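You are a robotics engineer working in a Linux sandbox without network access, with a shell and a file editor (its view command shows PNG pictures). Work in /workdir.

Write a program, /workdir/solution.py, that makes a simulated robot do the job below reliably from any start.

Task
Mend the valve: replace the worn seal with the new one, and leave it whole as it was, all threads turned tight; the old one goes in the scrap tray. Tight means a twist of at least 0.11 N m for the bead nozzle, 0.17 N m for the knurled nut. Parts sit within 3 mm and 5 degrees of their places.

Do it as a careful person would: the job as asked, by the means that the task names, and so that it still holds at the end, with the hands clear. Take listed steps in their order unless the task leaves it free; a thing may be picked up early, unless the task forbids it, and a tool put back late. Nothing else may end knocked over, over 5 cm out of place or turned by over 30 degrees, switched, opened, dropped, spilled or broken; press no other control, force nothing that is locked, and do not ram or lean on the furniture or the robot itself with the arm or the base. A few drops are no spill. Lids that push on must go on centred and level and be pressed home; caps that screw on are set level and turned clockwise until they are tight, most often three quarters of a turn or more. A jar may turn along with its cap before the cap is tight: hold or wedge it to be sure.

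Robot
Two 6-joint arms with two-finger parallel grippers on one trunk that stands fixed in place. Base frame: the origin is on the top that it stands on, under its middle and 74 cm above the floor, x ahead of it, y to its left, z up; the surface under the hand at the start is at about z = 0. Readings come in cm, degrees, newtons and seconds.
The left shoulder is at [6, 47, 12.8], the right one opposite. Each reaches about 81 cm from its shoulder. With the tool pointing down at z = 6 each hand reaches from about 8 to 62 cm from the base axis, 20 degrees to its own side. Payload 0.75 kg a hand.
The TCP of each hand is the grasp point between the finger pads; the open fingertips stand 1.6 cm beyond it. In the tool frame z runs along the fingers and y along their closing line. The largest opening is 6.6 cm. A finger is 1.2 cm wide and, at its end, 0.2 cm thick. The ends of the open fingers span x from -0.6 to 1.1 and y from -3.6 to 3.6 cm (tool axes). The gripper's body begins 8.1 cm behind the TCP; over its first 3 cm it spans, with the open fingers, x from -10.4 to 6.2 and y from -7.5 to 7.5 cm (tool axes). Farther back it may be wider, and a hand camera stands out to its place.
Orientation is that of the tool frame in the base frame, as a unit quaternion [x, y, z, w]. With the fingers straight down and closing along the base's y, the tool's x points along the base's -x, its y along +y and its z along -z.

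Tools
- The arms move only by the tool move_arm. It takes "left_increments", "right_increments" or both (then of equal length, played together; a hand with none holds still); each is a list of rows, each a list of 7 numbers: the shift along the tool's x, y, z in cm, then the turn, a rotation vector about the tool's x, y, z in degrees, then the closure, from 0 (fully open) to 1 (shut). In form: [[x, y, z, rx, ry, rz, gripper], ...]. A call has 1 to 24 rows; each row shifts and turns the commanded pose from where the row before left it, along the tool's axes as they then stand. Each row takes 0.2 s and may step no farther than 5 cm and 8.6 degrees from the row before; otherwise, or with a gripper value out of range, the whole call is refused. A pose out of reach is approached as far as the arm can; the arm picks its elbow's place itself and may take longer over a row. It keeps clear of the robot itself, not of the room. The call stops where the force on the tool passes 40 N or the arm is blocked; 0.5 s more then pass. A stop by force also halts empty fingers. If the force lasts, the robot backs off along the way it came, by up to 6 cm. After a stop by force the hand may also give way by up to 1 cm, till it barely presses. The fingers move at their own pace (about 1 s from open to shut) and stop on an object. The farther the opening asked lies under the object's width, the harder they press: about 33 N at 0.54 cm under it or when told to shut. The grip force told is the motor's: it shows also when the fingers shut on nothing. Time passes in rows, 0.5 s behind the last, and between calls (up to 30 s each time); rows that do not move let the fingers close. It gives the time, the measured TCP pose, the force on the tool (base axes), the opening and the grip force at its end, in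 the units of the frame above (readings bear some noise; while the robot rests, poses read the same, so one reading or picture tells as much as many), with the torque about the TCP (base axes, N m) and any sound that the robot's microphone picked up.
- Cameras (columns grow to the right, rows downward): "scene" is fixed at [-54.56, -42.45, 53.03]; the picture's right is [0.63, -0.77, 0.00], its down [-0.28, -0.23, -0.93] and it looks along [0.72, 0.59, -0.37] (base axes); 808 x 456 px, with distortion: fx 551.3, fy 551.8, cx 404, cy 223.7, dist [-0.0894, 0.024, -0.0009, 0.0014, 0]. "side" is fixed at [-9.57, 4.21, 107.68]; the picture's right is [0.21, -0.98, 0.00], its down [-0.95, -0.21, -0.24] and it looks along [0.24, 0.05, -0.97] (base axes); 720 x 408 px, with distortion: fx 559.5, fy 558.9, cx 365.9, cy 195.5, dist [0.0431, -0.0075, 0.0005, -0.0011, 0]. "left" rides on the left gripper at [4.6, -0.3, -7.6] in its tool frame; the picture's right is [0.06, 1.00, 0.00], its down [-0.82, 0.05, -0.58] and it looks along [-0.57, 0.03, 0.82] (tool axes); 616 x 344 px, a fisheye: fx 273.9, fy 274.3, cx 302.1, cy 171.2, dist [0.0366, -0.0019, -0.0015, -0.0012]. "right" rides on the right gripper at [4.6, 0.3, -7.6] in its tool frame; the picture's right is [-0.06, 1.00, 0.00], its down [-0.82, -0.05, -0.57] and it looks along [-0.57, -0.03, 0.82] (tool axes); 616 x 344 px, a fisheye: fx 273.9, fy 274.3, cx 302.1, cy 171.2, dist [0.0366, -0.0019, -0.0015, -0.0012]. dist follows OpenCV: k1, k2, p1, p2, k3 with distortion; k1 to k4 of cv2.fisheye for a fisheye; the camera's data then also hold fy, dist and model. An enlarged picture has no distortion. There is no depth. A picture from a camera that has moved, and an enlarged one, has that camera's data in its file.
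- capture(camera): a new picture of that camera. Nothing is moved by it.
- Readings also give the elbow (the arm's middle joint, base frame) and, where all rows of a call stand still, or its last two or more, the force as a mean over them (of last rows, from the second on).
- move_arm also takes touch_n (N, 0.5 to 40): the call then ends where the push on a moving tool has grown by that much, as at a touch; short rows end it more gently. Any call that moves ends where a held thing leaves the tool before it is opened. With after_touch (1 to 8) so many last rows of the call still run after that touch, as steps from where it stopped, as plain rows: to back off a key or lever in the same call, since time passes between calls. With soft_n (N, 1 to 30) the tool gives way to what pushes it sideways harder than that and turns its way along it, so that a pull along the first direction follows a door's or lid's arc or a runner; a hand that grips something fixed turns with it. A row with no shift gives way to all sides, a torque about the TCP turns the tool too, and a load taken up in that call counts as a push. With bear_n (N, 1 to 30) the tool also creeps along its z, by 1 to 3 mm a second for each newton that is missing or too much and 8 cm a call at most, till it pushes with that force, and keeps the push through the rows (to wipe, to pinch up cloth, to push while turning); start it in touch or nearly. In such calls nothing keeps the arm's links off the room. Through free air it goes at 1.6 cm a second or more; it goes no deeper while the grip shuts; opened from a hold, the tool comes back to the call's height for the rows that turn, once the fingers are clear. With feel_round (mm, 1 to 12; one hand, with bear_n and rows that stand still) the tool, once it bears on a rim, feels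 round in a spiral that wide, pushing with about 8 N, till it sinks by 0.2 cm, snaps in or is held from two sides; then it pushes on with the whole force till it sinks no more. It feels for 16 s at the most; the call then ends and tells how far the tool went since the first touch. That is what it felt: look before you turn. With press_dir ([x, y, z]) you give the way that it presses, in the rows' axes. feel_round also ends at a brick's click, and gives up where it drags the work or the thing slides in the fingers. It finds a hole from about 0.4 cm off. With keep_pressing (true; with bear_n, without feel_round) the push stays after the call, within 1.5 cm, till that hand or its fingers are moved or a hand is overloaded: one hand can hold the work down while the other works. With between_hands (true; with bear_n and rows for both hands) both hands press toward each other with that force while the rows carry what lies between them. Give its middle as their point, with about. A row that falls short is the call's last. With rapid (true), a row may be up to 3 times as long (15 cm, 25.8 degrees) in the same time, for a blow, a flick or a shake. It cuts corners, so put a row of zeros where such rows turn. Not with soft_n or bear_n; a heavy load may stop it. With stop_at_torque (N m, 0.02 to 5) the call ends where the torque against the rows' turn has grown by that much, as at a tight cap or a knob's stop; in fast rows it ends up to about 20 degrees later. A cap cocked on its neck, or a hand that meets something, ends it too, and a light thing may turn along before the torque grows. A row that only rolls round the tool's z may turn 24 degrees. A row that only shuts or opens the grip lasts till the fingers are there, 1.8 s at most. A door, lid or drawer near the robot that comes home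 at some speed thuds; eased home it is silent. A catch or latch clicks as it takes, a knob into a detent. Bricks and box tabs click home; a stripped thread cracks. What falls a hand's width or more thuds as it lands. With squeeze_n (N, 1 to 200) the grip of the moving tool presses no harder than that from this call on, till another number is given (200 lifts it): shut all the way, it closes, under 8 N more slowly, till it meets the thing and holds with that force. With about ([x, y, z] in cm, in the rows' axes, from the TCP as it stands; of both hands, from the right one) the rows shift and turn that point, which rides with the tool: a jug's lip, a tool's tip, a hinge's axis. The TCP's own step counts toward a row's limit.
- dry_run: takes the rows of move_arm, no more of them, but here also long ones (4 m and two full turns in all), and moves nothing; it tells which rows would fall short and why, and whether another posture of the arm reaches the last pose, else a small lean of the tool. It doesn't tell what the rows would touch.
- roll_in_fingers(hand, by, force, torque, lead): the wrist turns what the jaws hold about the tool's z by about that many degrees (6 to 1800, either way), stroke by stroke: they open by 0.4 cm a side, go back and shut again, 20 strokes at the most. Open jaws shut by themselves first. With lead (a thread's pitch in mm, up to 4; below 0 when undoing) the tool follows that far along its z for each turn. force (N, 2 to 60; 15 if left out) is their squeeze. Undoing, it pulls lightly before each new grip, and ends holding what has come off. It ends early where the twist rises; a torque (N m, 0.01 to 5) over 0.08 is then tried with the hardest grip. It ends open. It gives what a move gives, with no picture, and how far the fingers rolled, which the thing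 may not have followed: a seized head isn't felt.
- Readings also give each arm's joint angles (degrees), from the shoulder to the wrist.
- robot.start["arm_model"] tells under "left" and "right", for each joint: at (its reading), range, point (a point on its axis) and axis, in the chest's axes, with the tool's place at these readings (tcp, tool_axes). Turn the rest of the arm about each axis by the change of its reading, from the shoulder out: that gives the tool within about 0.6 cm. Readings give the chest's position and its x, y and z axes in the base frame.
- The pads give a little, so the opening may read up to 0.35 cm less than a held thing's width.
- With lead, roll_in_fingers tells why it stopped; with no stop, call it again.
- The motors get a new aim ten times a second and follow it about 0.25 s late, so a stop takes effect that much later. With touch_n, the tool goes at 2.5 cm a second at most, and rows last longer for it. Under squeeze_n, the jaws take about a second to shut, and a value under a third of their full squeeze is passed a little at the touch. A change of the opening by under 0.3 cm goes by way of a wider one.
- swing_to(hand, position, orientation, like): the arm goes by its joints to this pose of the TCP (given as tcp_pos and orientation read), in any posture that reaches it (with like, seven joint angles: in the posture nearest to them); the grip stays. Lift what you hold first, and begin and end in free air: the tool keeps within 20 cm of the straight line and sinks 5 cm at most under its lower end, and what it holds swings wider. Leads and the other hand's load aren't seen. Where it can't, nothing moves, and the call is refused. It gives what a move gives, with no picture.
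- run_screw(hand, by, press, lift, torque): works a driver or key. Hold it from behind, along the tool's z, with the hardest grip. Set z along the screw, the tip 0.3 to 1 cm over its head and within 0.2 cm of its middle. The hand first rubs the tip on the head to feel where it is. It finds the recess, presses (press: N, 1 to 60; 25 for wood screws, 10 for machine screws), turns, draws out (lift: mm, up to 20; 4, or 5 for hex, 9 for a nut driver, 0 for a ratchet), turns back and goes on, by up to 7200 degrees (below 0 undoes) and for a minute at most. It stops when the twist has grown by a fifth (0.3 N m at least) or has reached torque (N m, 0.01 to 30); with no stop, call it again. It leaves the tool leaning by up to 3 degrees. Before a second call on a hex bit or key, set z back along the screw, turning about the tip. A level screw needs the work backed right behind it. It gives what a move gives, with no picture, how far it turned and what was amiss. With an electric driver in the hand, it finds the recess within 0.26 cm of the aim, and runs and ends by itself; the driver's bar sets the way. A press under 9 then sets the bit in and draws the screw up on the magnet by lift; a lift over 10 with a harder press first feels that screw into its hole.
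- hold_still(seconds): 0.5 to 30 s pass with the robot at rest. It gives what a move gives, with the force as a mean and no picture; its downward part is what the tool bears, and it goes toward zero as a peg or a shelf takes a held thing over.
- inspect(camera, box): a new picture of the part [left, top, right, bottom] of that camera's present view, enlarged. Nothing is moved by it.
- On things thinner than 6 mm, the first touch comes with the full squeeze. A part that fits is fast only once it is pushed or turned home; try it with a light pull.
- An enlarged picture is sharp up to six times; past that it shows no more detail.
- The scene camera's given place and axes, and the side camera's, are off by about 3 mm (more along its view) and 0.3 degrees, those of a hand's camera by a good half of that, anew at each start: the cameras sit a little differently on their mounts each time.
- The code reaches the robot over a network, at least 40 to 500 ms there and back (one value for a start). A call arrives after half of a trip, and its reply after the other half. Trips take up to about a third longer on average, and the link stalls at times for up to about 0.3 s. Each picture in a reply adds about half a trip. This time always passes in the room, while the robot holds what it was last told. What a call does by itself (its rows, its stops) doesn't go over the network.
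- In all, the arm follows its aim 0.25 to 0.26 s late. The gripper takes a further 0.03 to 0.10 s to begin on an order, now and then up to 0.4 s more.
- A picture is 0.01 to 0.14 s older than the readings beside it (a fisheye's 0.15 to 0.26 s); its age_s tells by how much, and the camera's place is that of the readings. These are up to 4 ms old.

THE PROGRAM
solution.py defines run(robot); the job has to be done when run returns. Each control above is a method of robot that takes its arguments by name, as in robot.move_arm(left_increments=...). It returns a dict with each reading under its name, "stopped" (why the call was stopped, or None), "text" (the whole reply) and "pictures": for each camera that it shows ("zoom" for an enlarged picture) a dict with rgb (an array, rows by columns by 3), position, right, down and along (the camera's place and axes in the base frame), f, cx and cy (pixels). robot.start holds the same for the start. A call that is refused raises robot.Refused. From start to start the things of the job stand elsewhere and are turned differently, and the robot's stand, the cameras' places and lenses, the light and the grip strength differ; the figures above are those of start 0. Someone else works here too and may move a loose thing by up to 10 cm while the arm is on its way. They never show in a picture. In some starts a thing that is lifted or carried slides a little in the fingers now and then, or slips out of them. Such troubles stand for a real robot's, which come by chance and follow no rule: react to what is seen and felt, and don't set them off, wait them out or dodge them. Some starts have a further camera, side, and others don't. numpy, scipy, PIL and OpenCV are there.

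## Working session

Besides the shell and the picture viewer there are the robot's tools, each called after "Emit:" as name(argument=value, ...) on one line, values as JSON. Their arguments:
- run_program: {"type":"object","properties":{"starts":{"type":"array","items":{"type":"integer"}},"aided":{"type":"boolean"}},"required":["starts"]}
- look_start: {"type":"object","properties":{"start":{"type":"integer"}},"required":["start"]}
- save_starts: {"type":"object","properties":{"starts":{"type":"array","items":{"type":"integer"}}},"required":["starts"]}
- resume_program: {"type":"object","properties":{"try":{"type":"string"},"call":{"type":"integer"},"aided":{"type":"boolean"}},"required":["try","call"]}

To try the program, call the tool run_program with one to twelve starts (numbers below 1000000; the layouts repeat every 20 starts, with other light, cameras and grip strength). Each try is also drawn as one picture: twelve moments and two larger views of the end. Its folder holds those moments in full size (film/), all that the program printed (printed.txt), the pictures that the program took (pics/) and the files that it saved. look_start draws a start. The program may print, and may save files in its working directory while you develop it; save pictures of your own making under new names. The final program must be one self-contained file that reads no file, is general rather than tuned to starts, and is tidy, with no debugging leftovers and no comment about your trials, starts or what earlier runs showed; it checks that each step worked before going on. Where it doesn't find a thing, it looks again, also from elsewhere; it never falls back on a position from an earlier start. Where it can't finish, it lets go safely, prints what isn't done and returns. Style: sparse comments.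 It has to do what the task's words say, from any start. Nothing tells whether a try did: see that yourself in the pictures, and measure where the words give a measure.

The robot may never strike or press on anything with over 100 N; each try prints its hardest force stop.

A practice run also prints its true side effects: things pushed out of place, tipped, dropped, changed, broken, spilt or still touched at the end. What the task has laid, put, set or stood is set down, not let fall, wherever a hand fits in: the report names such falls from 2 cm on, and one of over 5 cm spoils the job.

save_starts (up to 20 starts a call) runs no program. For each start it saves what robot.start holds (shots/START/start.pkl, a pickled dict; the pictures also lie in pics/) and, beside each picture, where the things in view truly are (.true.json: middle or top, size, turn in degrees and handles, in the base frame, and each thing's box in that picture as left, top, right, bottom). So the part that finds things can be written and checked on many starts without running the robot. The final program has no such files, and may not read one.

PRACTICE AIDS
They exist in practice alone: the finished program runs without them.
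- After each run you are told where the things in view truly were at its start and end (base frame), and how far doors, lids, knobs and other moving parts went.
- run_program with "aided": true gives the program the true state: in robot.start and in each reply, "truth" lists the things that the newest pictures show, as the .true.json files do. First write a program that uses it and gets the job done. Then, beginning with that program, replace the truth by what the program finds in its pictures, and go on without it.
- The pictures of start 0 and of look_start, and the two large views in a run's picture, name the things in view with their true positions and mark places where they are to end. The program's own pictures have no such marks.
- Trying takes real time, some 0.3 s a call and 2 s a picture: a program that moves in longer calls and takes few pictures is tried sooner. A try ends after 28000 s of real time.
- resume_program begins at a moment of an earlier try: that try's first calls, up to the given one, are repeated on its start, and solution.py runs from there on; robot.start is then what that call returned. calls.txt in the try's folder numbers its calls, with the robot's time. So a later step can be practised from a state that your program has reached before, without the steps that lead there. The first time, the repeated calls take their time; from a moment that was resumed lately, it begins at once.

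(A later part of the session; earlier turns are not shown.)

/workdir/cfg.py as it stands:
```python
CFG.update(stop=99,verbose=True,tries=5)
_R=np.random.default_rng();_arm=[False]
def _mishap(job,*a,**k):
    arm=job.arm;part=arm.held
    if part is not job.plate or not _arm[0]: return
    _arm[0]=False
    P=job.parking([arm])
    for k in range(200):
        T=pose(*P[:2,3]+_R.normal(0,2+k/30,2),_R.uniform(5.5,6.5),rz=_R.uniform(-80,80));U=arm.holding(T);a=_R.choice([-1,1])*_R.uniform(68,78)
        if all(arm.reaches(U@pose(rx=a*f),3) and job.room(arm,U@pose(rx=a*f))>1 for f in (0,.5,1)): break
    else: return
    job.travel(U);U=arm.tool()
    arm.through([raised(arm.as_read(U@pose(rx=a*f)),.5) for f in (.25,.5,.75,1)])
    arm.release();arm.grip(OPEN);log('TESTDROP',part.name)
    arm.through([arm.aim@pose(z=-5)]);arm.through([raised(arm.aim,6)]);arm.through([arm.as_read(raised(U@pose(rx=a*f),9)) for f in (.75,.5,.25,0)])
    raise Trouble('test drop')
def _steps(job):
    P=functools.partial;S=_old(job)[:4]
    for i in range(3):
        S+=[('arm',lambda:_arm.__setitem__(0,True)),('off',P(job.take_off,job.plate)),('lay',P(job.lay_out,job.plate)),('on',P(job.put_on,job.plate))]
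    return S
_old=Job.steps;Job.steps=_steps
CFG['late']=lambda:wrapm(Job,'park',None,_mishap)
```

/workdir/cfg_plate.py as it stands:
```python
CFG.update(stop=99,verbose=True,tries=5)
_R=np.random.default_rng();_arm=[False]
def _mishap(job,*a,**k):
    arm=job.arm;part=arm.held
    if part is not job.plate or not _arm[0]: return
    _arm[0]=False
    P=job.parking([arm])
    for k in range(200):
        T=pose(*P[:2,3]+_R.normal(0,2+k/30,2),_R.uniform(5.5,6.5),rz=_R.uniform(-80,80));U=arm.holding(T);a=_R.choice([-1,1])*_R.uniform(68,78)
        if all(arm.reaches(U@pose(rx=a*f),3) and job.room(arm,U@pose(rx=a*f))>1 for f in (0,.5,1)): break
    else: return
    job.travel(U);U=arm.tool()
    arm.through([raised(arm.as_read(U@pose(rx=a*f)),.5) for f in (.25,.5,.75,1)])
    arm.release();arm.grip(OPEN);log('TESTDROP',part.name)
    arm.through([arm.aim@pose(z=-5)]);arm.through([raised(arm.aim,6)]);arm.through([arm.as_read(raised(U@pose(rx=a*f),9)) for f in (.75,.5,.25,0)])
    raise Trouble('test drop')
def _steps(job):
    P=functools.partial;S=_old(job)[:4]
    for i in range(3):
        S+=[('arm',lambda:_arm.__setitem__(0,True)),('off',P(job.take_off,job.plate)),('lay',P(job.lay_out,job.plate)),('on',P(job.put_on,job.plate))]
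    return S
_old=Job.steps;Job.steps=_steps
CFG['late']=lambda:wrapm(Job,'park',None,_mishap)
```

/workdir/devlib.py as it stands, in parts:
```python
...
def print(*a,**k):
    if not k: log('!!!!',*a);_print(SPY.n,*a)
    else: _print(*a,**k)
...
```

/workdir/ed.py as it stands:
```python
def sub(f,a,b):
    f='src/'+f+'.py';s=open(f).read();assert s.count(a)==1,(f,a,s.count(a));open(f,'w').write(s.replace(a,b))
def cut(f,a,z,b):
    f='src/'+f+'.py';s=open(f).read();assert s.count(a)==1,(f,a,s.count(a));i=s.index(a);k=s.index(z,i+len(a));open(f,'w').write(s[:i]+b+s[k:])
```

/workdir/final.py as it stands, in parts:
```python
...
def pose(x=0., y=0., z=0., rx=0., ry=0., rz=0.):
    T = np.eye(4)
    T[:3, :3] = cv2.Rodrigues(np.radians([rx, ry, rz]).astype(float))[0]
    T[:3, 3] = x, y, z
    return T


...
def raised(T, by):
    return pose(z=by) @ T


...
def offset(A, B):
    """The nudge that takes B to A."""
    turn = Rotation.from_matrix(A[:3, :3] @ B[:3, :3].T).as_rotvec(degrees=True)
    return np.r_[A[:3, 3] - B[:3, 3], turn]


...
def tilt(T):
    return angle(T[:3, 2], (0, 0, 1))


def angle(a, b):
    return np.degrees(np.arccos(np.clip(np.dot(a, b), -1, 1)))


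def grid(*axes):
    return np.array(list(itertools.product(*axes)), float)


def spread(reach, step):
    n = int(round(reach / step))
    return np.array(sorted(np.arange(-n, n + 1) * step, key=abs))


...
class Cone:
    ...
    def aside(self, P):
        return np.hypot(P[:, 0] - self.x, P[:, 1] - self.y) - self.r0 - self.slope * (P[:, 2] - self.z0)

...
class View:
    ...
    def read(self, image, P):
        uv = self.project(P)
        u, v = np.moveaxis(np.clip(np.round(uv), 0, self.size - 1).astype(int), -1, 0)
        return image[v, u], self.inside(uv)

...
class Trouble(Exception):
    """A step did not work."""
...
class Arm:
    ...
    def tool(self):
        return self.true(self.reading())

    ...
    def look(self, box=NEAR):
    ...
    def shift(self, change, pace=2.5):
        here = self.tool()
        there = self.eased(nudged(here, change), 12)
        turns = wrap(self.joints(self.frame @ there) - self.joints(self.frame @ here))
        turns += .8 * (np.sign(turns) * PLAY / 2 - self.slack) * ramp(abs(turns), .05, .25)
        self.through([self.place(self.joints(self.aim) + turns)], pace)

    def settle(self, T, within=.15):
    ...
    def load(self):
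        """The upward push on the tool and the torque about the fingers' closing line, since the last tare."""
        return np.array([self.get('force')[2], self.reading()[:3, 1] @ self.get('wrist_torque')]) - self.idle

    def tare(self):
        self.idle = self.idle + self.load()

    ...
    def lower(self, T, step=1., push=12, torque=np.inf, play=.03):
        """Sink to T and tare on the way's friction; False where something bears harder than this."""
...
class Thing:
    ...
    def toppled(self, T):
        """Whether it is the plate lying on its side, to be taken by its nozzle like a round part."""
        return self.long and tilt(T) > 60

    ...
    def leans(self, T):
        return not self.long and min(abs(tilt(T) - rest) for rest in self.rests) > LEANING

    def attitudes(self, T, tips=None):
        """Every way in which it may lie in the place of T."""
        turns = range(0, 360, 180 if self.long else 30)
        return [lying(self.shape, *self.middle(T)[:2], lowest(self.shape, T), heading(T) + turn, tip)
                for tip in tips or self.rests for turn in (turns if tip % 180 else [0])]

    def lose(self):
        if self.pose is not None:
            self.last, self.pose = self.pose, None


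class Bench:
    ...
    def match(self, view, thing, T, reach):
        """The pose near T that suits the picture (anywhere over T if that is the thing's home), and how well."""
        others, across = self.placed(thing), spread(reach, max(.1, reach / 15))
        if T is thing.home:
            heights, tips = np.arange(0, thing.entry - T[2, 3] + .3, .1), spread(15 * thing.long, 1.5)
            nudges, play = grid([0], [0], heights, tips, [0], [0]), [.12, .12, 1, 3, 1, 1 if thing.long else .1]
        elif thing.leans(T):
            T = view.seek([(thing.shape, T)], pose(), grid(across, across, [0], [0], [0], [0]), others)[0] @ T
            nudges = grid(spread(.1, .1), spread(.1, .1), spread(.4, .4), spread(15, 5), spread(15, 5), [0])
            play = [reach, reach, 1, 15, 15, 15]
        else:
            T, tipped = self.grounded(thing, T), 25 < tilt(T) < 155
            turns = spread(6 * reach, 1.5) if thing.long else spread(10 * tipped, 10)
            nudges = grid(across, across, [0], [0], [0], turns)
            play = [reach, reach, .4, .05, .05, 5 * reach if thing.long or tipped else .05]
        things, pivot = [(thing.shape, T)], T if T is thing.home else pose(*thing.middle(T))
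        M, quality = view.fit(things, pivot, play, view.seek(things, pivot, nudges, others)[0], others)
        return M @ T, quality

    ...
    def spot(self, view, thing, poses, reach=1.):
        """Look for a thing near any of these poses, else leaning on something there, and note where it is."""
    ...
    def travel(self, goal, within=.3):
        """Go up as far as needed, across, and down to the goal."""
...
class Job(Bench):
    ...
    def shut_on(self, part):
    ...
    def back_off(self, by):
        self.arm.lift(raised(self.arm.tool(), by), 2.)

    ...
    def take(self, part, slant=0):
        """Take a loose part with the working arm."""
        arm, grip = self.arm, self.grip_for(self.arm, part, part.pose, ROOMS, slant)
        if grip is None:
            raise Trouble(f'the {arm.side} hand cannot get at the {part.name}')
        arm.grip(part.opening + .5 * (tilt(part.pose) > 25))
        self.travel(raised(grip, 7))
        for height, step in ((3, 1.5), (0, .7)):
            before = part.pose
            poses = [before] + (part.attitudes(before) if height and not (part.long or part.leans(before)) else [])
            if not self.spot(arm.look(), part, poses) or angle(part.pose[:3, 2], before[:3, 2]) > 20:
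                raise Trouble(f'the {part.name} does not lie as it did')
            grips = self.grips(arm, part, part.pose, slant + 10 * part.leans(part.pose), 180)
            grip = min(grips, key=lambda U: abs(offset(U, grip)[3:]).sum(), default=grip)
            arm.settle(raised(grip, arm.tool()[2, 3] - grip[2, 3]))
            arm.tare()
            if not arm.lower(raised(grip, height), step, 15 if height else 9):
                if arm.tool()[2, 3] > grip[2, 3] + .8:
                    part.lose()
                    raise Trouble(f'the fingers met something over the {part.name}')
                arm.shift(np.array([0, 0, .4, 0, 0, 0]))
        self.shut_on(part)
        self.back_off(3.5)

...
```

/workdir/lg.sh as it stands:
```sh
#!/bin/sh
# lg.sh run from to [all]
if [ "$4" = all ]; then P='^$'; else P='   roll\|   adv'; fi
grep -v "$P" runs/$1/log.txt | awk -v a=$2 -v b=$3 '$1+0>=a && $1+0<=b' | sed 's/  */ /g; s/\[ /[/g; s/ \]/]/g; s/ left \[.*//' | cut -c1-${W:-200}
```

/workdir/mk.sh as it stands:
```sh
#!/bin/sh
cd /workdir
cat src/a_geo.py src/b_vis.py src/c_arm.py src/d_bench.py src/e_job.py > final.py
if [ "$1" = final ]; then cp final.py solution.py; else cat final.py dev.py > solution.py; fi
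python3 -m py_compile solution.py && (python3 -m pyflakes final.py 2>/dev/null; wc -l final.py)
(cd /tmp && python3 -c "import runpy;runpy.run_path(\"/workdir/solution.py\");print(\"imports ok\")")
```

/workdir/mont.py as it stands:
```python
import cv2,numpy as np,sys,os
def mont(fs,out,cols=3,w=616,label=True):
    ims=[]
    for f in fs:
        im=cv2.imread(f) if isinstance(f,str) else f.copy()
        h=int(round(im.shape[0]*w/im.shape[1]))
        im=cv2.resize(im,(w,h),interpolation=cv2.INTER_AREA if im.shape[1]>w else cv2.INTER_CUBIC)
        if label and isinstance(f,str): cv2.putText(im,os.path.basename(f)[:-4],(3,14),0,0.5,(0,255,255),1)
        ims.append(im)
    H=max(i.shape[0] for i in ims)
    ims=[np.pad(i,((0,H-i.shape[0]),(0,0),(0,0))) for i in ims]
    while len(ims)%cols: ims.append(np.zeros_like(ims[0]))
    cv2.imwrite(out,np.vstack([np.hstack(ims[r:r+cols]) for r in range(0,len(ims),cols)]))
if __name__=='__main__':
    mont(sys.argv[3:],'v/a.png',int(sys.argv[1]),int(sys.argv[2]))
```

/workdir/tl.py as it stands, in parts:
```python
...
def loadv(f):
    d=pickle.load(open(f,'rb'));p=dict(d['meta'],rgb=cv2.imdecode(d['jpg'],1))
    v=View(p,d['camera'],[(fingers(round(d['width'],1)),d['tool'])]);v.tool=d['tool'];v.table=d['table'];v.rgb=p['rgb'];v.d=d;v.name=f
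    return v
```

Emit:
run_program(starts=[2,5,8,12], aided=true)

```text
start 2: the program ran to its end; ended at 972 s after 537 calls; force stops 0; side effects: none; picture: runs/041_start2/film.png
truly, at the start (base frame, cm): seal middle [16.6, -5.9, 1.0], turned 158.0 degrees; valve housing middle [25.2, 0.0, 8.6], turned -90.0 degrees; nozzle plate middle [26.0, 0.0, 11.6], turned -90.0 degrees; bead nozzle middle [26.0, 0.0, 14.5], turned -90.0 degrees; knurled nut middle [26.0, 4.6, 13.0], turned -90.0 degrees; knurled nut middle [26.0, -4.6, 13.0], turned -90.0 degrees; scrap tray top [17.5, 33.0, 0.4], turned -90.0 degrees; leaflet middle [51.2, 3.7, 13.3], turned -74.0 degrees; scrap tray middle [17.5, 33.0, 1.3], turned -90.0 degrees
truly, at the end (base frame, cm): seal middle [16.6, -5.9, 1.0], turned 158.0 degrees; valve housing middle [25.2, 0.0, 8.6], turned -90.0 degrees; nozzle plate middle [26.1, 0.1, 11.6], turned 90.0 degrees; bead nozzle middle [26.1, 0.1, 14.5], turned 90.0 degrees; knurled nut middle [20.0, 13.5, 1.0], turned -117.0 degrees; knurled nut middle [14.2, -11.7, 1.3], turned -116.0 degrees; scrap tray top [17.5, 33.0, 0.4], turned -90.0 degrees; scrap tray middle [17.5, 33.0, 1.3], turned -90.0 degrees
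216 Trouble: test drop.
345 Trouble: test drop.
478 Trouble: test drop.
537 done, real 1262

start 5: the program ran to its end; ended at 592 s after 303 calls; force stops 0; side effects: none; picture: runs/041_start5/film.png
truly, at the start (base frame, cm): seal middle [27.0, -24.7, 1.0], turned 143.0 degrees; valve housing middle [30.2, -10.0, 8.6], turned -90.0 degrees; nozzle plate middle [31.0, -10.0, 11.6], turned -90.0 degrees; bead nozzle middle [31.0, -10.0, 14.5], turned -90.0 degrees; knurled nut middle [31.0, -5.4, 13.0], turned -90.0 degrees; knurled nut middle [31.0, -14.6, 13.0], turned -90.0 degrees; scrap tray top [22.5, 23.0, 0.4], turned -90.0 degrees; leaflet middle [59.7, -23.1, 13.3], turned -87.0 degrees; scrap tray middle [22.5, 23.0, 1.3], turned -90.0 degrees
truly, at the end (base frame, cm): seal middle [27.0, -24.7, 1.0], turned 143.0 degrees; valve housing middle [30.2, -10.0, 8.6], turned -90.0 degrees; needle seat middle [31.0, -10.0, 10.2], turned -90.0 degrees; nozzle plate middle [13.4, -18.0, 2.0], turned -142.0 degrees; bead nozzle middle [15.1, -20.2, 1.1], turned -142.0 degrees; knurled nut middle [22.2, -8.6, 1.2], turned -147.0 degrees; knurled nut middle [20.5, -19.1, 1.0], turned -110.0 degrees; scrap tray top [22.5, 23.0, 0.4], turned -90.0 degrees; scrap tray middle [22.5, 23.0, 1.3], turned -90.0 degrees; leaflet middle [59.7, -23.1, 13.3], turned -87.0 degrees
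166 Trouble: the knurled nut slipped out of the fingers.
205 Trouble: test drop.
223 Trouble: the fingers met something over the nozzle plate.
241 Trouble: the fingers met something over the nozzle plate.
261 Trouble: the fingers met something over the nozzle plate.
278 Trouble: the fingers met something over the nozzle plate.
298 Trouble: the fingers met something over the nozzle plate.
303 step 6 Trouble('gave up: lay') real 756

start 8: the program ran to its end; ended at 778 s after 462 calls; force stops 0; side effects: none; picture: runs/041_start8/film.png
truly, at the start (base frame, cm): seal middle [32.9, -1.3, 1.0], turned 82.0 degrees; valve housing middle [25.2, 5.0, 8.6], turned -90.0 degrees; nozzle plate middle [26.0, 5.0, 11.6], turned -90.0 degrees; bead nozzle middle [26.0, 5.0, 14.5], turned -90.0 degrees; knurled nut middle [26.0, 9.6, 13.0], turned -90.0 degrees; knurled nut middle [26.0, 0.4, 13.0], turned -90.0 degrees; scrap tray top [17.5, 38.0, 0.4], turned -90.0 degrees; scrap tray middle [17.5, 38.0, 1.3], turned -90.0 degrees; leaflet middle [51.7, 9.2, 13.3], turned -101.0 degrees
truly, at the end (base frame, cm): seal middle [32.9, -1.3, 1.0], turned 82.0 degrees; valve housing middle [25.2, 5.0, 8.6], turned -90.0 degrees; nozzle plate middle [26.0, 5.0, 11.6], turned -90.0 degrees; bead nozzle middle [26.0, 5.0, 14.5], turned -90.0 degrees; knurled nut middle [14.0, 12.7, 1.0], turned -105.0 degrees; knurled nut middle [20.0, 18.7, 1.0], turned -109.0 degrees; scrap tray top [17.5, 38.0, 0.4], turned -90.0 degrees; scrap tray middle [17.5, 38.0, 1.3], turned -90.0 degrees
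222 Trouble: test drop.
313 Trouble: test drop.
403 Trouble: test drop.
462 done, real 1012

start 12: the program ran to its end; ended at 1056 s after 634 calls; force stops 0; side effects: none; picture: runs/041_start12/film.png
truly, at the start (base frame, cm): seal middle [30.8, -28.7, 1.0], turned -166.0 degrees; valve housing middle [35.2, -10.0, 8.6], turned -90.0 degrees; nozzle plate middle [36.0, -10.0, 11.6], turned -90.0 degrees; bead nozzle middle [36.0, -10.0, 14.5], turned -90.0 degrees; knurled nut middle [36.0, -5.4, 13.0], turned -90.0 degrees; knurled nut middle [36.0, -14.6, 13.0], turned -90.0 degrees; scrap tray top [27.5, 23.0, 0.4], turned -90.0 degrees; scrap tray middle [27.5, 23.0, 1.3], turned -90.0 degrees; leaflet middle [63.7, -13.3, 13.3], turned -81.0 degrees
truly, at the end (base frame, cm): seal middle [42.1, -39.3, 1.0], turned -127.0 degrees; valve housing middle [35.2, -10.0, 8.6], turned -90.0 degrees; needle seat middle [36.0, -10.0, 10.2], turned -90.0 degrees; nozzle plate middle [-3.2, -13.1, 2.0], turned -1.0 degrees; bead nozzle middle [-3.2, -16.1, 2.0], turned -1.0 degrees; knurled nut middle [26.7, -15.5, 1.3], turned 24.0 degrees; knurled nut middle [25.7, -19.5, 1.0], turned -118.0 degrees; scrap tray top [27.5, 23.0, 0.4], turned -90.0 degrees; scrap tray middle [27.5, 23.0, 1.3], turned -90.0 degrees
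228 Trouble: test drop.
362 Trouble: test drop.
533 Trouble: test drop.
558 Trouble: the nozzle plate does not lie as it did.
573 Trouble: the nozzle plate does not lie as it did.
594 Trouble: the nozzle plate does not lie as it did.
609 Trouble: the nozzle plate does not lie as it did.
629 Trouble: the nozzle plate does not lie as it did.
634 step 14 Trouble('gave up: lay') real 1420
```

```bash
cd /workdir; for s in 2 5 8 12; do echo "== $s"; grep "spot nozzle plate True" runs/041_start$s/log.txt | awk '{for(i=1;i<=NF;i++) if($i=="tilt" && $(i+1)>20) printf "%s:%s ",$1,$(i+1)}'; echo; done
```

```text
== 2
225:90 230:90 235:90 353:90 358:90 363:90 
== 5
214:108 219:108 231:108 236:108 252:108 257:108 269:108 274:108 289:108 294:108 
== 8

== 12
237:90 241:90 248:90 371:90 375:90 382:90 412:90 416:90 422:90 547:90 552:90 568:90 583:90 588:90 604:90 619:90 624:90 
```

```bash
cd /workdir && W=175 ./lg.sh 041_start5 214 241 all | head -40; W=175 ./lg.sh 041_start12 547 575 | grep -v "travel\|grip None"; python3 mont.py 3 560 runs/041_start5/o0219_spot.jpg runs/041_start5/o0236_spot.jpg runs/041_start12/o0547_spot.jpg runs/041_start12/o0552_spot.jpg runs/041_start12/o0558_spot.jpg runs/041_start12/o0573_spot.jpg
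```

```text
 214 430.2 spot nozzle plate True 0.76 p[-18.2 -8.63 2.3] t[-36.1 40.8] y-48.5 tilt 108 exp [-17.19 -9.23 0.] TRUE [([-17.3, -9.6, 2.0], -48.0, 108)]
 214 430.2 ==== step 6 lay real 542 cpu 75
 214 430.2 >> move nozzle plate right
 214 430.2 >> take nozzle plate 
 215 439.1 grip None p[-17.16 -10.94 12.39] t[-0.2 -0.5] y90.0 load [2.8 0.14] F [-1.0, -0.4, 1.0] Mz -0.01 w 5.76 0.1
 217 443.0 travel right p[-16.52 -10.96 9.62] t[6.5 -29.4] y126.8 miss [-0.07 0.04 0.15 0.12 0.15 -0.1] calls 2
 219 444.1 spot nozzle plate True [0.7, 'sh0.53'] p[-18.19 -8.61 2.45] t[-36.3 40.7] y-48.3 tilt 108 exp [-18.2 -8.63 2.3] TRUE [([-17.3, -9.6, 2.0], -48.0, 108)]
 220 446.7 adv p[-16.48 -10.9 8.25] t[6.3 -29.4] y126.3 load [-0.5 -0.] F [0.1, -0.8, 2.3] Mz 0.08 w 5.76 0.1
 221 447.8 adv p[-16.6 -10.86 6.82] t[6.7 -29.6] y127.1 load [-0.8 -0.] F [0.2, 0.2, 2.0] Mz 0.08 w 5.76 0.0
 222 449.0 adv p[-16.48 -10.58 6.23] t[6.4 -30.4] y126.0 load [14.5 0.01] F [-1.1, -6.3, 17.3] Mz 0.18 w 5.77 0.6
 223 450.0 adv p[-16.46 -10.5 6.23] t[6.5 -30.7] y125.5 load [24.7 0.02] F [-1.3, -10.4, 27.5] Mz 0.28 w 5.76 0.1
 223 450.0 lower False p[-16.46 -10.5 6.23] t[6.5 -30.7] y125.5 load [24.7 0.02] F [-1.3, -10.4, 27.5] Mz 0.28 w 5.76 0.1
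 223 450.0 !!!! Trouble: the fingers met something over the nozzle plate.
 223 450.0 >> recover
 224 451.1 grip None p[-16.16 -10.34 6.34] t[5.8 -31.] y124.4 load [22. -0.11] F [0.9, -4.7, 24.8] Mz 0.16 w 6.47 0.0
 225 452.4 adv p[-16.53 -11.11 6.96] t[7.1 -28.7] y127.1 load [-28.3 0.1] F [-0.4, 0.4, -3.5] Mz -0.06 w 6.56 0.0
 225 452.4 lift False p[-16.53 -11.11 6.96] t[7.1 -28.7] y127.1 load [-28.3 0.1] F [-0.4, 0.4, -3.5] Mz -0.06 w 6.56 0.0
 225 452.4 >> search nozzle plate
 226 456.6 travel right p[-18.19 -12.11 16.] t[-0. -0.] y90.0 miss [0.07 0.02 0.44 0.47 -0.4 -0.11] calls 1
 228 457.8 hints nozzle plate [array([-17.26, -8.9 , 0.])]
 229 460.7 travel right p[-17.26 -10.9 11.6] t[-0. -0.] y90.0 miss [-0.02 0.29 0.93 0.63 -0.48 -0.34] calls 1
 231 461.9 spot nozzle plate True 0.75 p[-18.22 -8.31 2.32] t[-35.7 41.2] y-49.1 tilt 108 exp [-17.26 -8.9 0.] TRUE [([-17.4, -9.3, 2.0], -49.0, 108)]
 231 461.9 >> move nozzle plate right
 231 461.9 >> take nozzle plate 
 232 471.1 grip None p[-17.3 -10.65 12.33] t[-0.3 -0.3] y89.6 load [-24. 0.17] F [-0.7, -0.5, 0.8] Mz -0.03 w 5.8 0.0
 234 474.9 travel right p[-16.57 -10.66 9.64] t[6.2 -29.4] y126.2 miss [-0.15 0.04 0.1 -0.07 0.18 0.24] calls 2
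 236 476.1 spot nozzle plate True [0.69, 'sh0.54'] p[-18.2 -8.33 2.44] t[-35.8 41.] y-48.9 tilt 108 exp [-18.22 -8.31 2.32] TRUE [([-17.4, -9.3, 2.0], -49.0, 108)]
 238 479.5 adv p[-16.61 -10.61 8.22] t[6.4 -29.5] y126.3 load [-0.2 -0.03] F [-0.5, 0.3, 1.8] Mz 0.09 w 5.8 0.0
 239 480.6 adv p[-16.58 -10.63 6.73] t[6.3 -29.5] y126.1 load [0.5 -0.02] F [1.4, 1.1, 2.5] Mz 0.1 w 5.8 0.3
 240 481.8 adv p[-16.48 -10.34 6.18] t[6.1 -30.2] y125.2 load [13.4 -0.01] F [-0.3, -5.0, 15.4] Mz 0.22 w 5.81 0.6
 241 482.7 adv p[-16.43 -10.29 6.17] t[6.1 -30.7] y125.0 load [24.3 0.01] F [-1.7, -9.2, 26.3] Mz 0.27 w 5.81 0.4
 241 482.7 lower False p[-16.43 -10.29 6.17] t[6.1 -30.7] y125.0 load [24.3 0.01] F [-1.7, -9.2, 26.3] Mz 0.27 w 5.81 0.4
 241 482.7 !!!! Trouble: the fingers met something over the nozzle plate.
 241 482.7 >> recover
 547 909.4 spot nozzle plate True 0.77 p[-39.47 -0.94 2.46] t[1.1 57.3] y-91.1 tilt 90 exp [-39.62 -1.58 0.] TRUE [([-39.2, -3.1, 2.0], 89.0, 90)]
 547 909.4 ==== step 14 lay real 1211 cpu 181
 547 909.4 >> move nozzle plate right
 547 909.4 >> take nozzle plate 
 552 921.7 spot nozzle plate True [0.52, 'sh0.54'] p[-39.22 -0.63 2.09] t[0.9 57.3] y-90.9 tilt 90 exp [-39.47 -0.94 2.46] TRUE [([-39.2, -3.1, 2.0], 89.0, 90)]
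 556 927.4 lower True p[-39.27 -3.43 6.26] t[0. -19.6] y89.2 load [-0.5 0.01] F [0.1, 0.8, 1.7] Mz -0.04 w 5.77 0.1
 558 928.6 spot nozzle plate False [0.45] exp [-39.22 -0.63 2.09] TRUE [([-39.2, -3.1, 2.0], 89.0, 90)]
 558 928.6 !!!! Trouble: the nozzle plate does not lie as it did.
 558 928.6 >> recover
 562 934.7 lift True p[-39.07 -3.6 11.94] t[-0.5 -19.2] y88.7 load [-3.1 -0.06] F [0.2, 0.9, -3.1] Mz 0.01 w 6.56 0.1
 562 934.7 >> search nozzle plate
 565 938.8 hints nozzle plate [array([-39.8 , -1.53, 0.]), array([-39.8 , -1.53, 0.])]
 568 942.6 spot nozzle plate True 0.77 p[-39.45 -0.96 2.48] t[1.1 57.3] y-91.1 tilt 90 exp [-39.8 -1.53 0.] TRUE [([-39.2, -3.1, 2.0], 89.0, 90)]
 568 942.6 >> move nozzle plate right
 568 942.6 >> take nozzle plate 
 573 955.9 spot nozzle plate False [0.5] exp [-39.45 -0.96 2.48] TRUE [([-39.2, -3.1, 2.0], 89.0, 90)]
 573 955.9 !!!! Trouble: the nozzle plate does not lie as it did.
 573 955.9 >> recover
```

View /workdir/v/a.png

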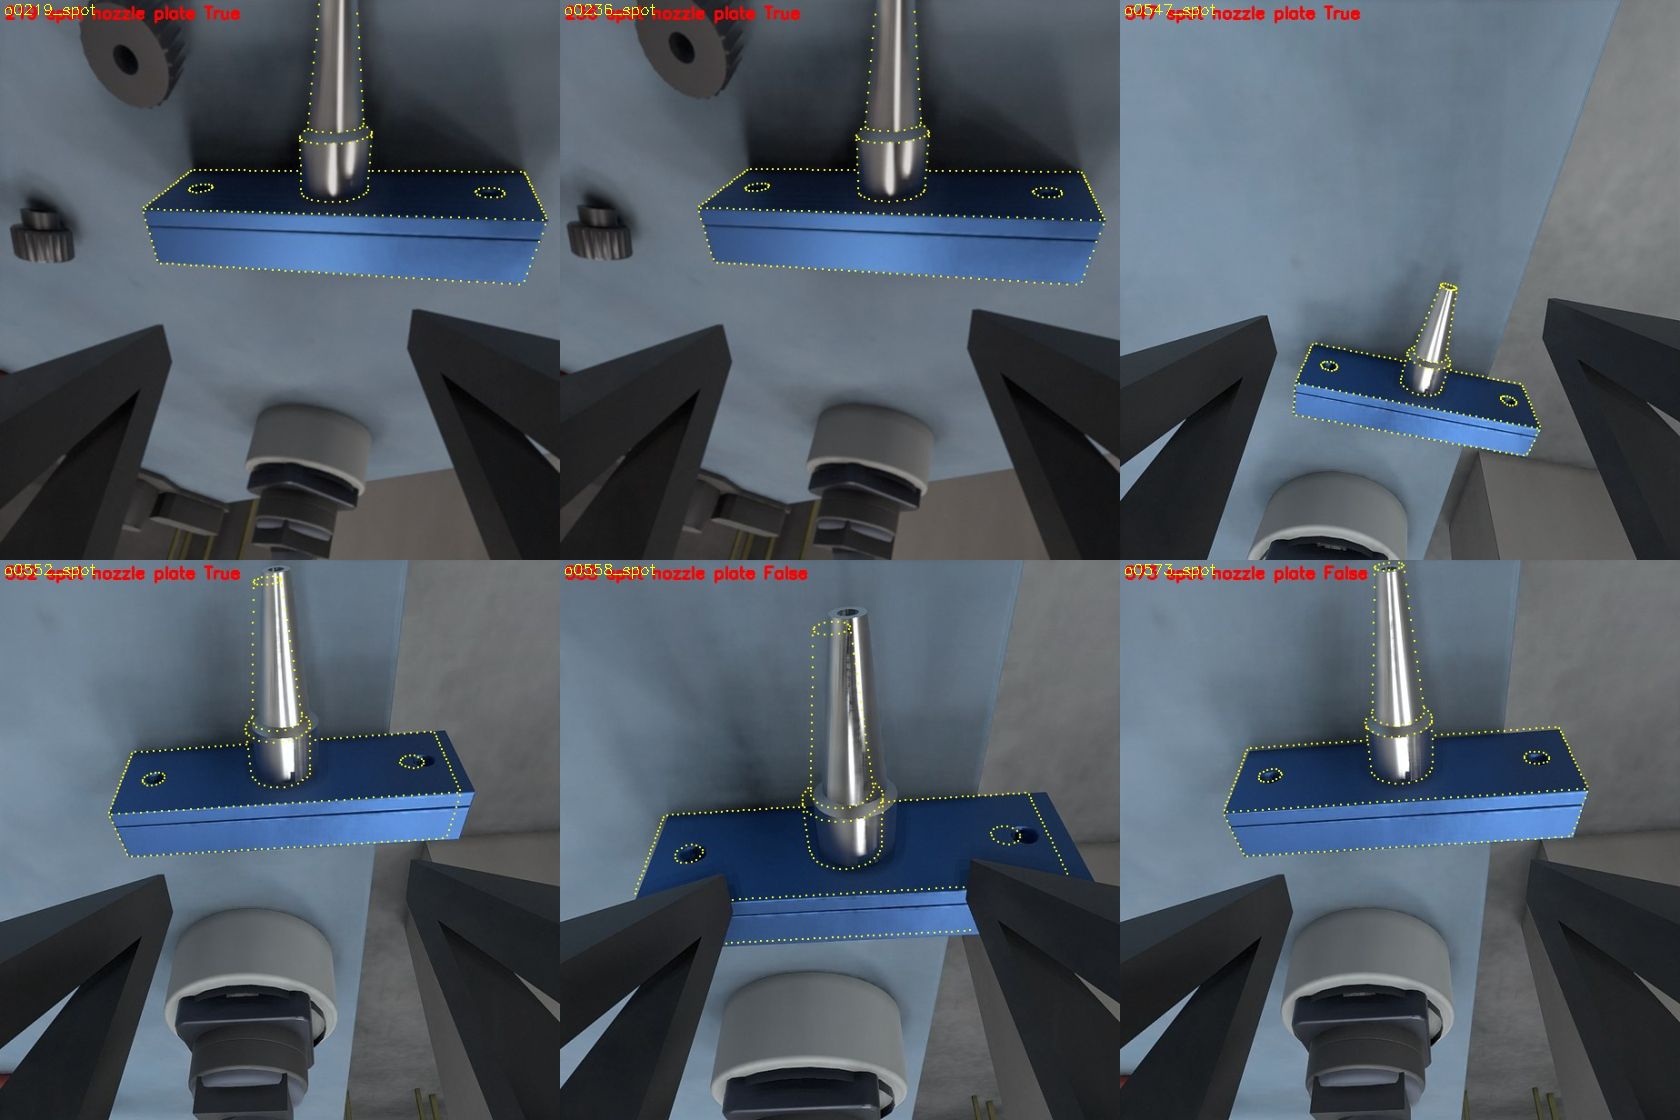

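```bash
cd /workdir && python3 - <<'E'
from ed import *
sub('d_bench',"nudges = grid(across, across, [0], [0], [0], turns)","nudges = grid(across, across, spread(.5 * thing.long, .5), [0], [0], turns)")
cut('e_job',"""        arm.grip(part.opening + .5 * (tilt(part.pose) > 25))""","""        self.shut_on(part)
        self.back_off(3.5)""","""        aside = pose(*part.pose[:2, 2] * part.toppled(part.pose))  # the plate overhangs its nozzle
        arm.grip(part.opening + .5 * (tilt(part.pose) > 25))
        self.travel(aside @ raised(grip, 7))
        for height, step in ((3, 1.5), (0, .7)):
            before = part.pose
            poses = [before] + (part.attitudes(before) if height and not (part.long or part.leans(before)) else [])
            if not self.spot(arm.look(), part, poses) or angle(part.pose[:3, 2], before[:3, 2]) > 20:
                raise Trouble(f'the {part.name} does not lie as it did')
            grips = self.grips(arm, part, part.pose, slant + 10 * part.leans(part.pose), 180)
            grip = min(grips, key=lambda U: abs(offset(U, grip)[3:]).sum(), default=grip)
            arm.settle(aside @ raised(grip, arm.tool()[2, 3] - grip[2, 3]))
            arm.tare()
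            if not arm.lower(aside @ raised(grip, height), step, 15 if height else 9):
                if arm.tool()[2, 3] > grip[2, 3] + .8:
                    part.lose()
                    raise Trouble(f'the fingers met something over the {part.name}')
                arm.shift(np.array([0, 0, .4, 0, 0, 0]))
        if aside[:2, 3].any():
            arm.settle(grip)
""")
s=open('cfg_plate.py').read().replace("_R.uniform(68,78)","_R.uniform(76,88)").replace("_R.uniform(5.5,6.5)","_R.uniform(6,7.5)")
open('cfg_plate.py','w').write(s)
E
cp cfg_plate.py cfg.py && ./mk.sh && cat > t40.py <<'E'
from tl import *
st=pickle.load(open('shots/11/start.pkl','rb'))
class R:
    start=st;Refused=KeyError
for n in (552,558,573,588,594,609,624,629):
    v=loadv(f'runs/041_start12/v{n:04d}.pkl')
    job=Job(R());job.arm=job.arms[0];job.arm.frame=v.d['frame']
    for t,T in zip(job.things,v.d['poses']): t.pose=T
    c=job.plate;t=time.time();T,q=job.match(v,c,c.pose,1.);print(n,T[:3,3],tilt(T),q,time.time()-t)
E
python3 t40.py
```

```text
1554 final.py
imports ok
552 [-39.45  -0.9    2.49] 90.06938388290463 0.7560857820417604 1.3286714553833008
558 [-39.53  -0.93   2.48] 90.09409927948286 0.7491036274105294 0.9550528526306152
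573 [-39.45  -0.92   2.49] 90.06959869655442 0.7547167874500772 0.8795723915100098
588 [-39.46  -0.94   2.49] 90.06768310990473 0.7535731886022414 0.8585343360900879
594 [-39.56  -0.91   2.49] 90.14390381401022 0.7523141083727141 0.9992108345031738
609 [-39.45  -0.92   2.5 ] 90.07099675272592 0.7619457239192429 0.9117720127105713
624 [-39.46  -0.89   2.51] 90.07028119481605 0.7561985193973114 1.2300724983215332
629 [-39.52  -0.93   2.48] 90.15309747727204 0.7563591607742134 1.2185041904449463
```

Emit:
run_program(starts=[5,3,7,10,15,18], aided=true)

```text
start 5: the program ran to its end; ended at 1657 s after 534 calls; force stops 0; side effects: none; picture: runs/042_start5/film.png
truly, at the start (base frame, cm): seal middle [27.0, -24.7, 1.0], turned 143.0 degrees; valve housing middle [30.2, -10.0, 8.6], turned -90.0 degrees; nozzle plate middle [31.0, -10.0, 11.6], turned -90.0 degrees; bead nozzle middle [31.0, -10.0, 14.5], turned -90.0 degrees; knurled nut middle [31.0, -5.4, 13.0], turned -90.0 degrees; knurled nut middle [31.0, -14.6, 13.0], turned -90.0 degrees; scrap tray top [22.5, 23.0, 0.4], turned -90.0 degrees; leaflet middle [59.7, -23.1, 13.3], turned -87.0 degrees; scrap tray middle [22.5, 23.0, 1.3], turned -90.0 degrees
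truly, at the end (base frame, cm): seal middle [29.0, -33.9, 1.0], turned -70.0 degrees; valve housing middle [30.2, -10.0, 8.6], turned -90.0 degrees; needle seat middle [31.0, -10.0, 10.2], turned -90.0 degrees; nozzle plate middle [31.2, -17.5, 3.0], turned -155.0 degrees; bead nozzle middle [30.0, -14.9, 2.1], turned -155.0 degrees; knurled nut middle [19.1, -13.1, 1.0], turned -36.0 degrees; knurled nut middle [20.5, -19.2, 1.0], turned -113.0 degrees; scrap tray top [22.5, 23.0, 0.4], turned -90.0 degrees; leaflet middle [59.7, -23.1, 13.3], turned -87.0 degrees; scrap tray middle [22.5, 23.0, 1.3], turned -90.0 degrees
224 Trouble: test drop.
298 Trouble: the nozzle plate is nowhere to be seen.
375 Trouble: the nozzle plate is nowhere to be seen.
454 Trouble: the nozzle plate is nowhere to be seen.
530 Trouble: the nozzle plate is nowhere to be seen.
534 step 5 Trouble('gave up: off') real 2489

start 3: the program ran to its end; ended at 677 s after 297 calls; force stops 0; side effects: none; picture: runs/042_start3/film.png
truly, at the start (base frame, cm): seal middle [15.9, -26.7, 1.0], turned 97.0 degrees; valve housing middle [30.2, -10.0, 8.6], turned -90.0 degrees; nozzle plate middle [31.0, -10.0, 11.6], turned -90.0 degrees; bead nozzle middle [31.0, -10.0, 14.5], turned -90.0 degrees; knurled nut middle [31.0, -5.4, 13.0], turned -90.0 degrees; knurled nut middle [31.0, -14.6, 13.0], turned -90.0 degrees; scrap tray top [22.5, 23.0, 0.4], turned -90.0 degrees; scrap tray middle [22.5, 23.0, 1.3], turned -90.0 degrees
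truly, at the end (base frame, cm): seal middle [15.9, -26.7, 1.0], turned 97.0 degrees; valve housing middle [30.2, -10.0, 8.6], turned -90.0 degrees; needle seat middle [31.0, -10.0, 10.2], turned -90.0 degrees; nozzle plate middle [18.2, -17.0, 2.0], turned -89.0 degrees; bead nozzle middle [21.0, -16.9, 1.1], turned -89.0 degrees; knurled nut middle [26.2, -25.0, 1.0], turned -70.0 degrees; knurled nut middle [20.5, -19.2, 1.0], turned -129.0 degrees; scrap tray top [22.5, 23.0, 0.4], turned -90.0 degrees; scrap tray middle [22.5, 23.0, 1.3], turned -90.0 degrees
224 Trouble: test drop.
253 Trouble: the nozzle plate slipped out of the fingers.
263 Trouble: no hand can get at the nozzle plate.
273 Trouble: no hand can get at the nozzle plate.
283 Trouble: no hand can get at the nozzle plate.
293 Trouble: no hand can get at the nozzle plate.
297 step 7 Trouble('gave up: on') real 988

start 7: the program ran to its end; ended at 701 s after 366 calls; force stops 0; side effects: none; picture: runs/042_start7/film.png
truly, at the start (base frame, cm): seal middle [21.9, -29.1, 1.0], turned -120.0 degrees; valve housing middle [25.2, -5.0, 8.6], turned -90.0 degrees; nozzle plate middle [26.0, -5.0, 11.6], turned -90.0 degrees; bead nozzle middle [26.0, -5.0, 14.5], turned -90.0 degrees; knurled nut middle [26.0, -0.4, 13.0], turned -90.0 degrees; knurled nut middle [26.0, -9.6, 13.0], turned -90.0 degrees; scrap tray top [17.5, 28.0, 0.4], turned -90.0 degrees; leaflet middle [49.7, -6.6, 13.3], turned -106.0 degrees; scrap tray middle [17.5, 28.0, 1.3], turned -90.0 degrees
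truly, at the end (base frame, cm): seal middle [21.9, -29.1, 1.0], turned -120.0 degrees; valve housing middle [25.2, -5.0, 8.6], turned -90.0 degrees; needle seat middle [26.0, -5.0, 10.2], turned -90.0 degrees; nozzle plate middle [-15.2, -10.0, 1.4], turned -120.0 degrees; bead nozzle middle [-15.2, -10.0, 4.3], turned -120.0 degrees; knurled nut middle [22.9, -20.1, 1.0], turned -54.0 degrees; knurled nut middle [15.1, -13.7, 1.0], turned -112.0 degrees; scrap tray top [17.5, 28.0, 0.4], turned -90.0 degrees; scrap tray middle [17.5, 28.0, 1.3], turned -90.0 degrees
225 Trouble: test drop.
258 Trouble: the nozzle plate is nowhere to be seen.
293 Trouble: the nozzle plate is nowhere to be seen.
328 Trouble: the nozzle plate is nowhere to be seen.
363 Trouble: the nozzle plate is nowhere to be seen.
366 step 5 Trouble('gave up: off') real 956

start 10: the program ran to its end; ended at 645 s after 275 calls; force stops 0; side effects: none; picture: runs/042_start10/film.png
truly, at the start (base frame, cm): seal middle [12.2, -14.3, 1.0], turned -102.0 degrees; valve housing middle [35.2, -5.0, 8.6], turned -90.0 degrees; nozzle plate middle [36.0, -5.0, 11.6], turned -90.0 degrees; bead nozzle middle [36.0, -5.0, 14.5], turned -90.0 degrees; knurled nut middle [36.0, -0.4, 13.0], turned -90.0 degrees; knurled nut middle [36.0, -9.6, 13.0], turned -90.0 degrees; scrap tray top [27.5, 28.0, 0.4], turned -90.0 degrees; scrap tray middle [27.5, 28.0, 1.3], turned -90.0 degrees
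truly, at the end (base frame, cm): seal middle [12.2, -14.3, 1.0], turned -102.0 degrees; valve housing middle [35.2, -5.0, 8.6], turned -90.0 degrees; needle seat middle [36.0, -5.0, 10.2], turned -90.0 degrees; nozzle plate middle [33.8, -20.7, 2.0], turned -137.0 degrees; bead nozzle middle [31.9, -18.6, 1.1], turned -137.0 degrees; knurled nut middle [26.9, -9.3, 1.0], turned -60.0 degrees; knurled nut middle [24.0, -13.3, 1.0], turned -62.0 degrees; scrap tray top [27.5, 28.0, 0.4], turned -90.0 degrees; scrap tray middle [27.5, 28.0, 1.3], turned -90.0 degrees; leaflet middle [67.0, -1.2, 13.3], turned -85.0 degrees
220 Trouble: test drop.
229 Trouble: no hand can get at the nozzle plate.
240 Trouble: no hand can get at the nozzle plate.
250 Trouble: no hand can get at the nozzle plate.
260 Trouble: no hand can get at the nozzle plate.
270 Trouble: no hand can get at the nozzle plate.
275 step 6 Trouble('gave up: lay') real 893

start 15: the program ran to its end; ended at 1081 s after 557 calls; force stops 0; side effects: none; picture: runs/042_start15/film.png
truly, at the start (base frame, cm): seal middle [13.6, -0.4, 1.0], turned -177.0 degrees; valve housing middle [30.2, 0.0, 8.6], turned -90.0 degrees; nozzle plate middle [31.0, 0.0, 11.6], turned -90.0 degrees; bead nozzle middle [31.0, 0.0, 14.5], turned -90.0 degrees; knurled nut middle [31.0, 4.6, 13.0], turned -90.0 degrees; knurled nut middle [31.0, -4.6, 13.0], turned -90.0 degrees; scrap tray top [22.5, 33.0, 0.4], turned -90.0 degrees; scrap tray middle [22.5, 33.0, 1.3], turned -90.0 degrees; leaflet middle [55.5, 2.9, 13.3], turned -90.0 degrees
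truly, at the end (base frame, cm): seal middle [13.6, -0.4, 1.0], turned -177.0 degrees; valve housing middle [30.2, 0.0, 8.6], turned -90.0 degrees; needle seat middle [31.0, 0.0, 10.2], turned -90.0 degrees; nozzle plate middle [23.4, -10.2, 1.4], turned -7.0 degrees; bead nozzle middle [23.4, -10.2, 4.3], turned -7.0 degrees; knurled nut middle [25.3, 13.6, 1.0], turned -114.0 degrees; knurled nut middle [22.3, -16.4, 1.0], turned 83.0 degrees; scrap tray top [22.5, 33.0, 0.4], turned -90.0 degrees; scrap tray middle [22.5, 33.0, 1.3], turned -90.0 degrees; leaflet middle [55.5, 2.9, 13.3], turned -90.0 degrees
217 Trouble: test drop.
311 Trouble: test drop.
504 Trouble: test drop.
512 Trouble: no hand can get at the nozzle plate.
523 Trouble: no hand can get at the nozzle plate.
533 Trouble: no hand can get at the nozzle plate.
543 Trouble: no hand can get at the nozzle plate.
553 Trouble: no hand can get at the nozzle plate.
557 step 14 Trouble('gave up: lay') real 1635

start 18: the program ran to its end; ended at 1055 s after 603 calls; force stops 0; side effects: av plate was dropped, not set down; picture: runs/042_start18/film.png
truly, at the start (base frame, cm): seal middle [6.7, -19.3, 1.0], turned 68.0 degrees; valve housing middle [30.2, -10.0, 8.6], turned -90.0 degrees; nozzle plate middle [31.0, -10.0, 11.6], turned -90.0 degrees; bead nozzle middle [31.0, -10.0, 14.5], turned -90.0 degrees; knurled nut middle [31.0, -5.4, 13.0], turned -90.0 degrees; knurled nut middle [31.0, -14.6, 13.0], turned -90.0 degrees; scrap tray top [22.5, 23.0, 0.4], turned -90.0 degrees; leaflet middle [60.2, -10.6, 13.3], turned -79.0 degrees; scrap tray middle [22.5, 23.0, 1.3], turned -90.0 degrees
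truly, at the end (base frame, cm): seal middle [0.2, -15.3, 1.0], turned 97.0 degrees; valve housing middle [30.2, -10.0, 8.6], turned -90.0 degrees; needle seat middle [31.0, -10.0, 10.2], turned -90.0 degrees; nozzle plate middle [31.0, -10.0, 11.6], turned 90.0 degrees; bead nozzle middle [31.0, -10.0, 14.5], turned 90.0 degrees; knurled nut middle [19.2, -13.4, 1.0], turned -39.0 degrees; knurled nut middle [20.3, -18.9, 1.0], turned -108.0 degrees; scrap tray top [22.5, 23.0, 0.4], turned -90.0 degrees; scrap tray middle [22.5, 23.0, 1.3], turned -90.0 degrees
226 Trouble: test drop.
325 Trouble: test drop.
453 Trouble: test drop.
603 done, real 1573
```

```bash
cd /workdir; for s in 5 3 7 10 15 18; do echo "== $s"; grep "spot nozzle plate True" runs/042_start$s/log.txt | awk '{for(i=1;i<=NF;i++) if($i=="tilt" && $(i+1)>20) printf "%s:%s ",$1,$(i+1)}'; echo; done
```

```text
== 5

== 3
263:108 273:108 283:108 293:108 
== 7

== 10
229:108 240:108 250:108 260:108 270:108 
== 15
325:108 330:108 337:108 371:90 376:90 381:90 
== 18
333:90 337:90 344:90 461:108 466:108 473:108 504:90 509:90 515:90 
```

```bash
cd /workdir && W=165 ./lg.sh 042_start18 515 603 | grep -v "travel" | tail -32; W=165 ./lg.sh 042_start15 504 513 | tail -5; ls runs/042_start15/ck14* runs/042_start3/ck07* runs/042_start10/ck06*
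```

```text
 515 916.5 spot nozzle plate True [0.78, 'sh0.61'] p[-4.55 -19.22 1.88] t[0.3 -57.3] y-89.7 tilt 90 exp [-4.55 -19.26 1.87] TRUE [([-4.2, -20.7, 2.0], 270.0, 90)]
 521 926.0 lower True p[-4.57 -23.41 2.9] t[0.3 -36.8] y90.5 load [-0.6 0.04] F [0.5, 0.1, 2.2] Mz 0.08 w 5.8 0.1
 524 929.5 grip None p[-4.56 -22.47 2.78] t[0.1 -36.7] y89.8 load [2.1 0.02] F [0.5, -2.7, 4.9] Mz 0.06 w 2.02 33.4
 526 932.3 lift True p[-4.73 -19.15 5.69] t[0.7 -57.3] y90.7 load [-11.6 0.11] F [0.7, 0.2, -6.7] Mz -0.08 w 2.02 33.4
 526 932.3 >> put 
 530 940.4 measure nozzle plate True [0.82, 0.81] slid [0.08 0.03 -0.06 0.38 -0.15 -0.25] g [-1.84 0.04 2.7] slant -50.3 p[-1.26 -20.77 4.84] t[-7.6 -7.3] y45.2 TRUE
 534 946.4 lower True p[-1.37 -20.84 1.17] t[-7.3 -7.2] y45.1 load [-0.9 0.02] F [-0.1, 0.1, -1.7] Mz -0.05 w 2.02 32.4
 539 952.0 lower False p[-1.31 -20.77 0.27] t[-7.1 -7.4] y45.5 load [12.3 0.2] F [3.4, 3.4, 11.5] Mz 0.07 w 2.02 33.0
 540 954.5 grip None p[-1.06 -20.57 3.52] t[25.9 26.2] y45.0 load [0.9 -0.17] F [0.1, -0.7, 0.1] Mz -0.01 w 5.27 0.0
 543 958.2 lift True p[-1.09 -20.57 8.83] t[26.5 26.1] y44.5 load [-3.6 -0.08] F [-0.2, 0.3, -3.5] Mz -0.03 w 5.27 0.2
 543 958.2 >> search nozzle plate
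 546 963.3 hints nozzle plate [array([-1.6 , -21.57, 0.]), array([-1.6 , -21.57, 0.])]
 549 967.0 spot nozzle plate True 0.83 p[-1.62 -21.14 -0.09] t[0. 0.] y45.6 tilt 0 exp [-1.6 -21.57 0.] TRUE [([-1.4, -21.1, 1.4], 225.0, 0)]
 549 967.0 ==== step 15 on real 1450 cpu 240
 549 967.0 >> take nozzle plate
 550 985.9 grip None p[-1.59 -23.73 13.17] t[-0.7 -0.4] y89.9 load [0.8 0.11] F [0.2, -0.1, 0.9] Mz 0.02 w 5.27 0.2
 554 990.3 spot nozzle plate True [0.81, 'sh0.89'] p[-1.57 -21.02 -0.11] t[0. 0.] y45.6 tilt 0 exp [-1.62 -21.14 -0.09] TRUE [([-1.4, -21.1, 1.4], 225.0, 0)]
 560 997.9 lower True p[-1.86 -20.75 5.1] t[-0.1 -0.1] y135.6 load [-1.2 -0.02] F [-0.4, 0.3, 1.7] Mz 0.03 w 5.27 0.1
 562 999.0 spot nozzle plate True [0.83, 'sh0.86'] p[-1.56 -20.97 -0.09] t[0. 0.] y45.7 tilt 0 exp [-1.57 -21.02 -0.11] TRUE [([-1.4, -21.1, 1.4], 225.0, 0)]
 567 1006.3 lower True p[-1.76 -20.85 2.07] t[-0.1 -0.1] y135.4 load [-0.4 -0.02] F [0.1, 0.1, 2.1] Mz -0.04 w 5.27 0.0
 568 1008.0 grip None p[-1.77 -20.86 2.03] t[-0.3 -0.1] y135.8 load [6.9 0.03] F [1.1, 3.2, 9.4] Mz -0.02 w 3.96 32.9
 570 1010.7 lift True p[-1.67 -21.21 3.51] t[0.8 0.7] y45.9 load [-15.7 0.07] F [0.2, 0.8, -6.3] Mz 0.06 w 3.96 33.1
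 570 1010.7 >> push_home 
 577 1019.1 measure nozzle plate True [0.81, 0.81] slid [0.07 0.02 0. -0. 0.05 0.07] g [0.3 0.03 2.12] slant 0.4 p[-0.02 0.01 15.99] t[0.2 0.4] y0.0 TRUE [([0.0, 0.0
 584 1029.9 lower True p[-0.04 -0.03 13.56] t[-0.2 -0.2] y0.1 load [-0. -0.04] F [-0.4, -0.4, -0.6] Mz -0.03 w 3.96 33.5
 596 1043.0 lower False p[-0.04 0. 10.24] t[-0.2 -0.2] y0.1 load [4.4 0.21] F [0.4, 0.7, 3.8] Mz -0.02 w 3.96 33.0
 597 1044.9 grip None p[-0.02 0.29 12.36] t[-0.5 -0.2] y90.2 load [0.3 -0.17] F [-0.1, -1.2, -0.3] Mz 0.03 w 5.25 0.0
 600 1048.5 lift True p[0.1 0.33 17.61] t[-0.3 0.2] y90.1 load [-2.4 -0.09] F [1.1, 0.6, -2.7] Mz -0.01 w 5.25 0.0
 602 1049.6 spot nozzle plate True [0.83, 'sh0.88'] p[0.06 0.04 10.2] t[0. -0.1] y0.1 tilt 0 exp [0. 0. 10.2] TRUE [([0.0, 0.0, 11.6], 180.0, 0)]
 602 1049.6 >> rest right
 603 1054.8 DONE 04:56:52
 603 1054.8 !!!! done, real 1573
 512 926.2 ==== step 14 lay real 1399 cpu 225
 512 926.2 >> move nozzle plate right
 512 926.2 !!!! Trouble: no hand can get at the nozzle plate.
 512 926.2 >> recover
 513 952.8 grip None p[-5.67 -13.35 11.89] t[-0.4 0.8] y90.1 load [2.8 0.2] F [-0.5, -0.4, 0.7] Mz 0.0 w 6.59 0.0
runs/042_start10/ck06_call229.pkl
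runs/042_start15/ck14_call512.pkl
runs/042_start3/ck07_call233.pkl
```

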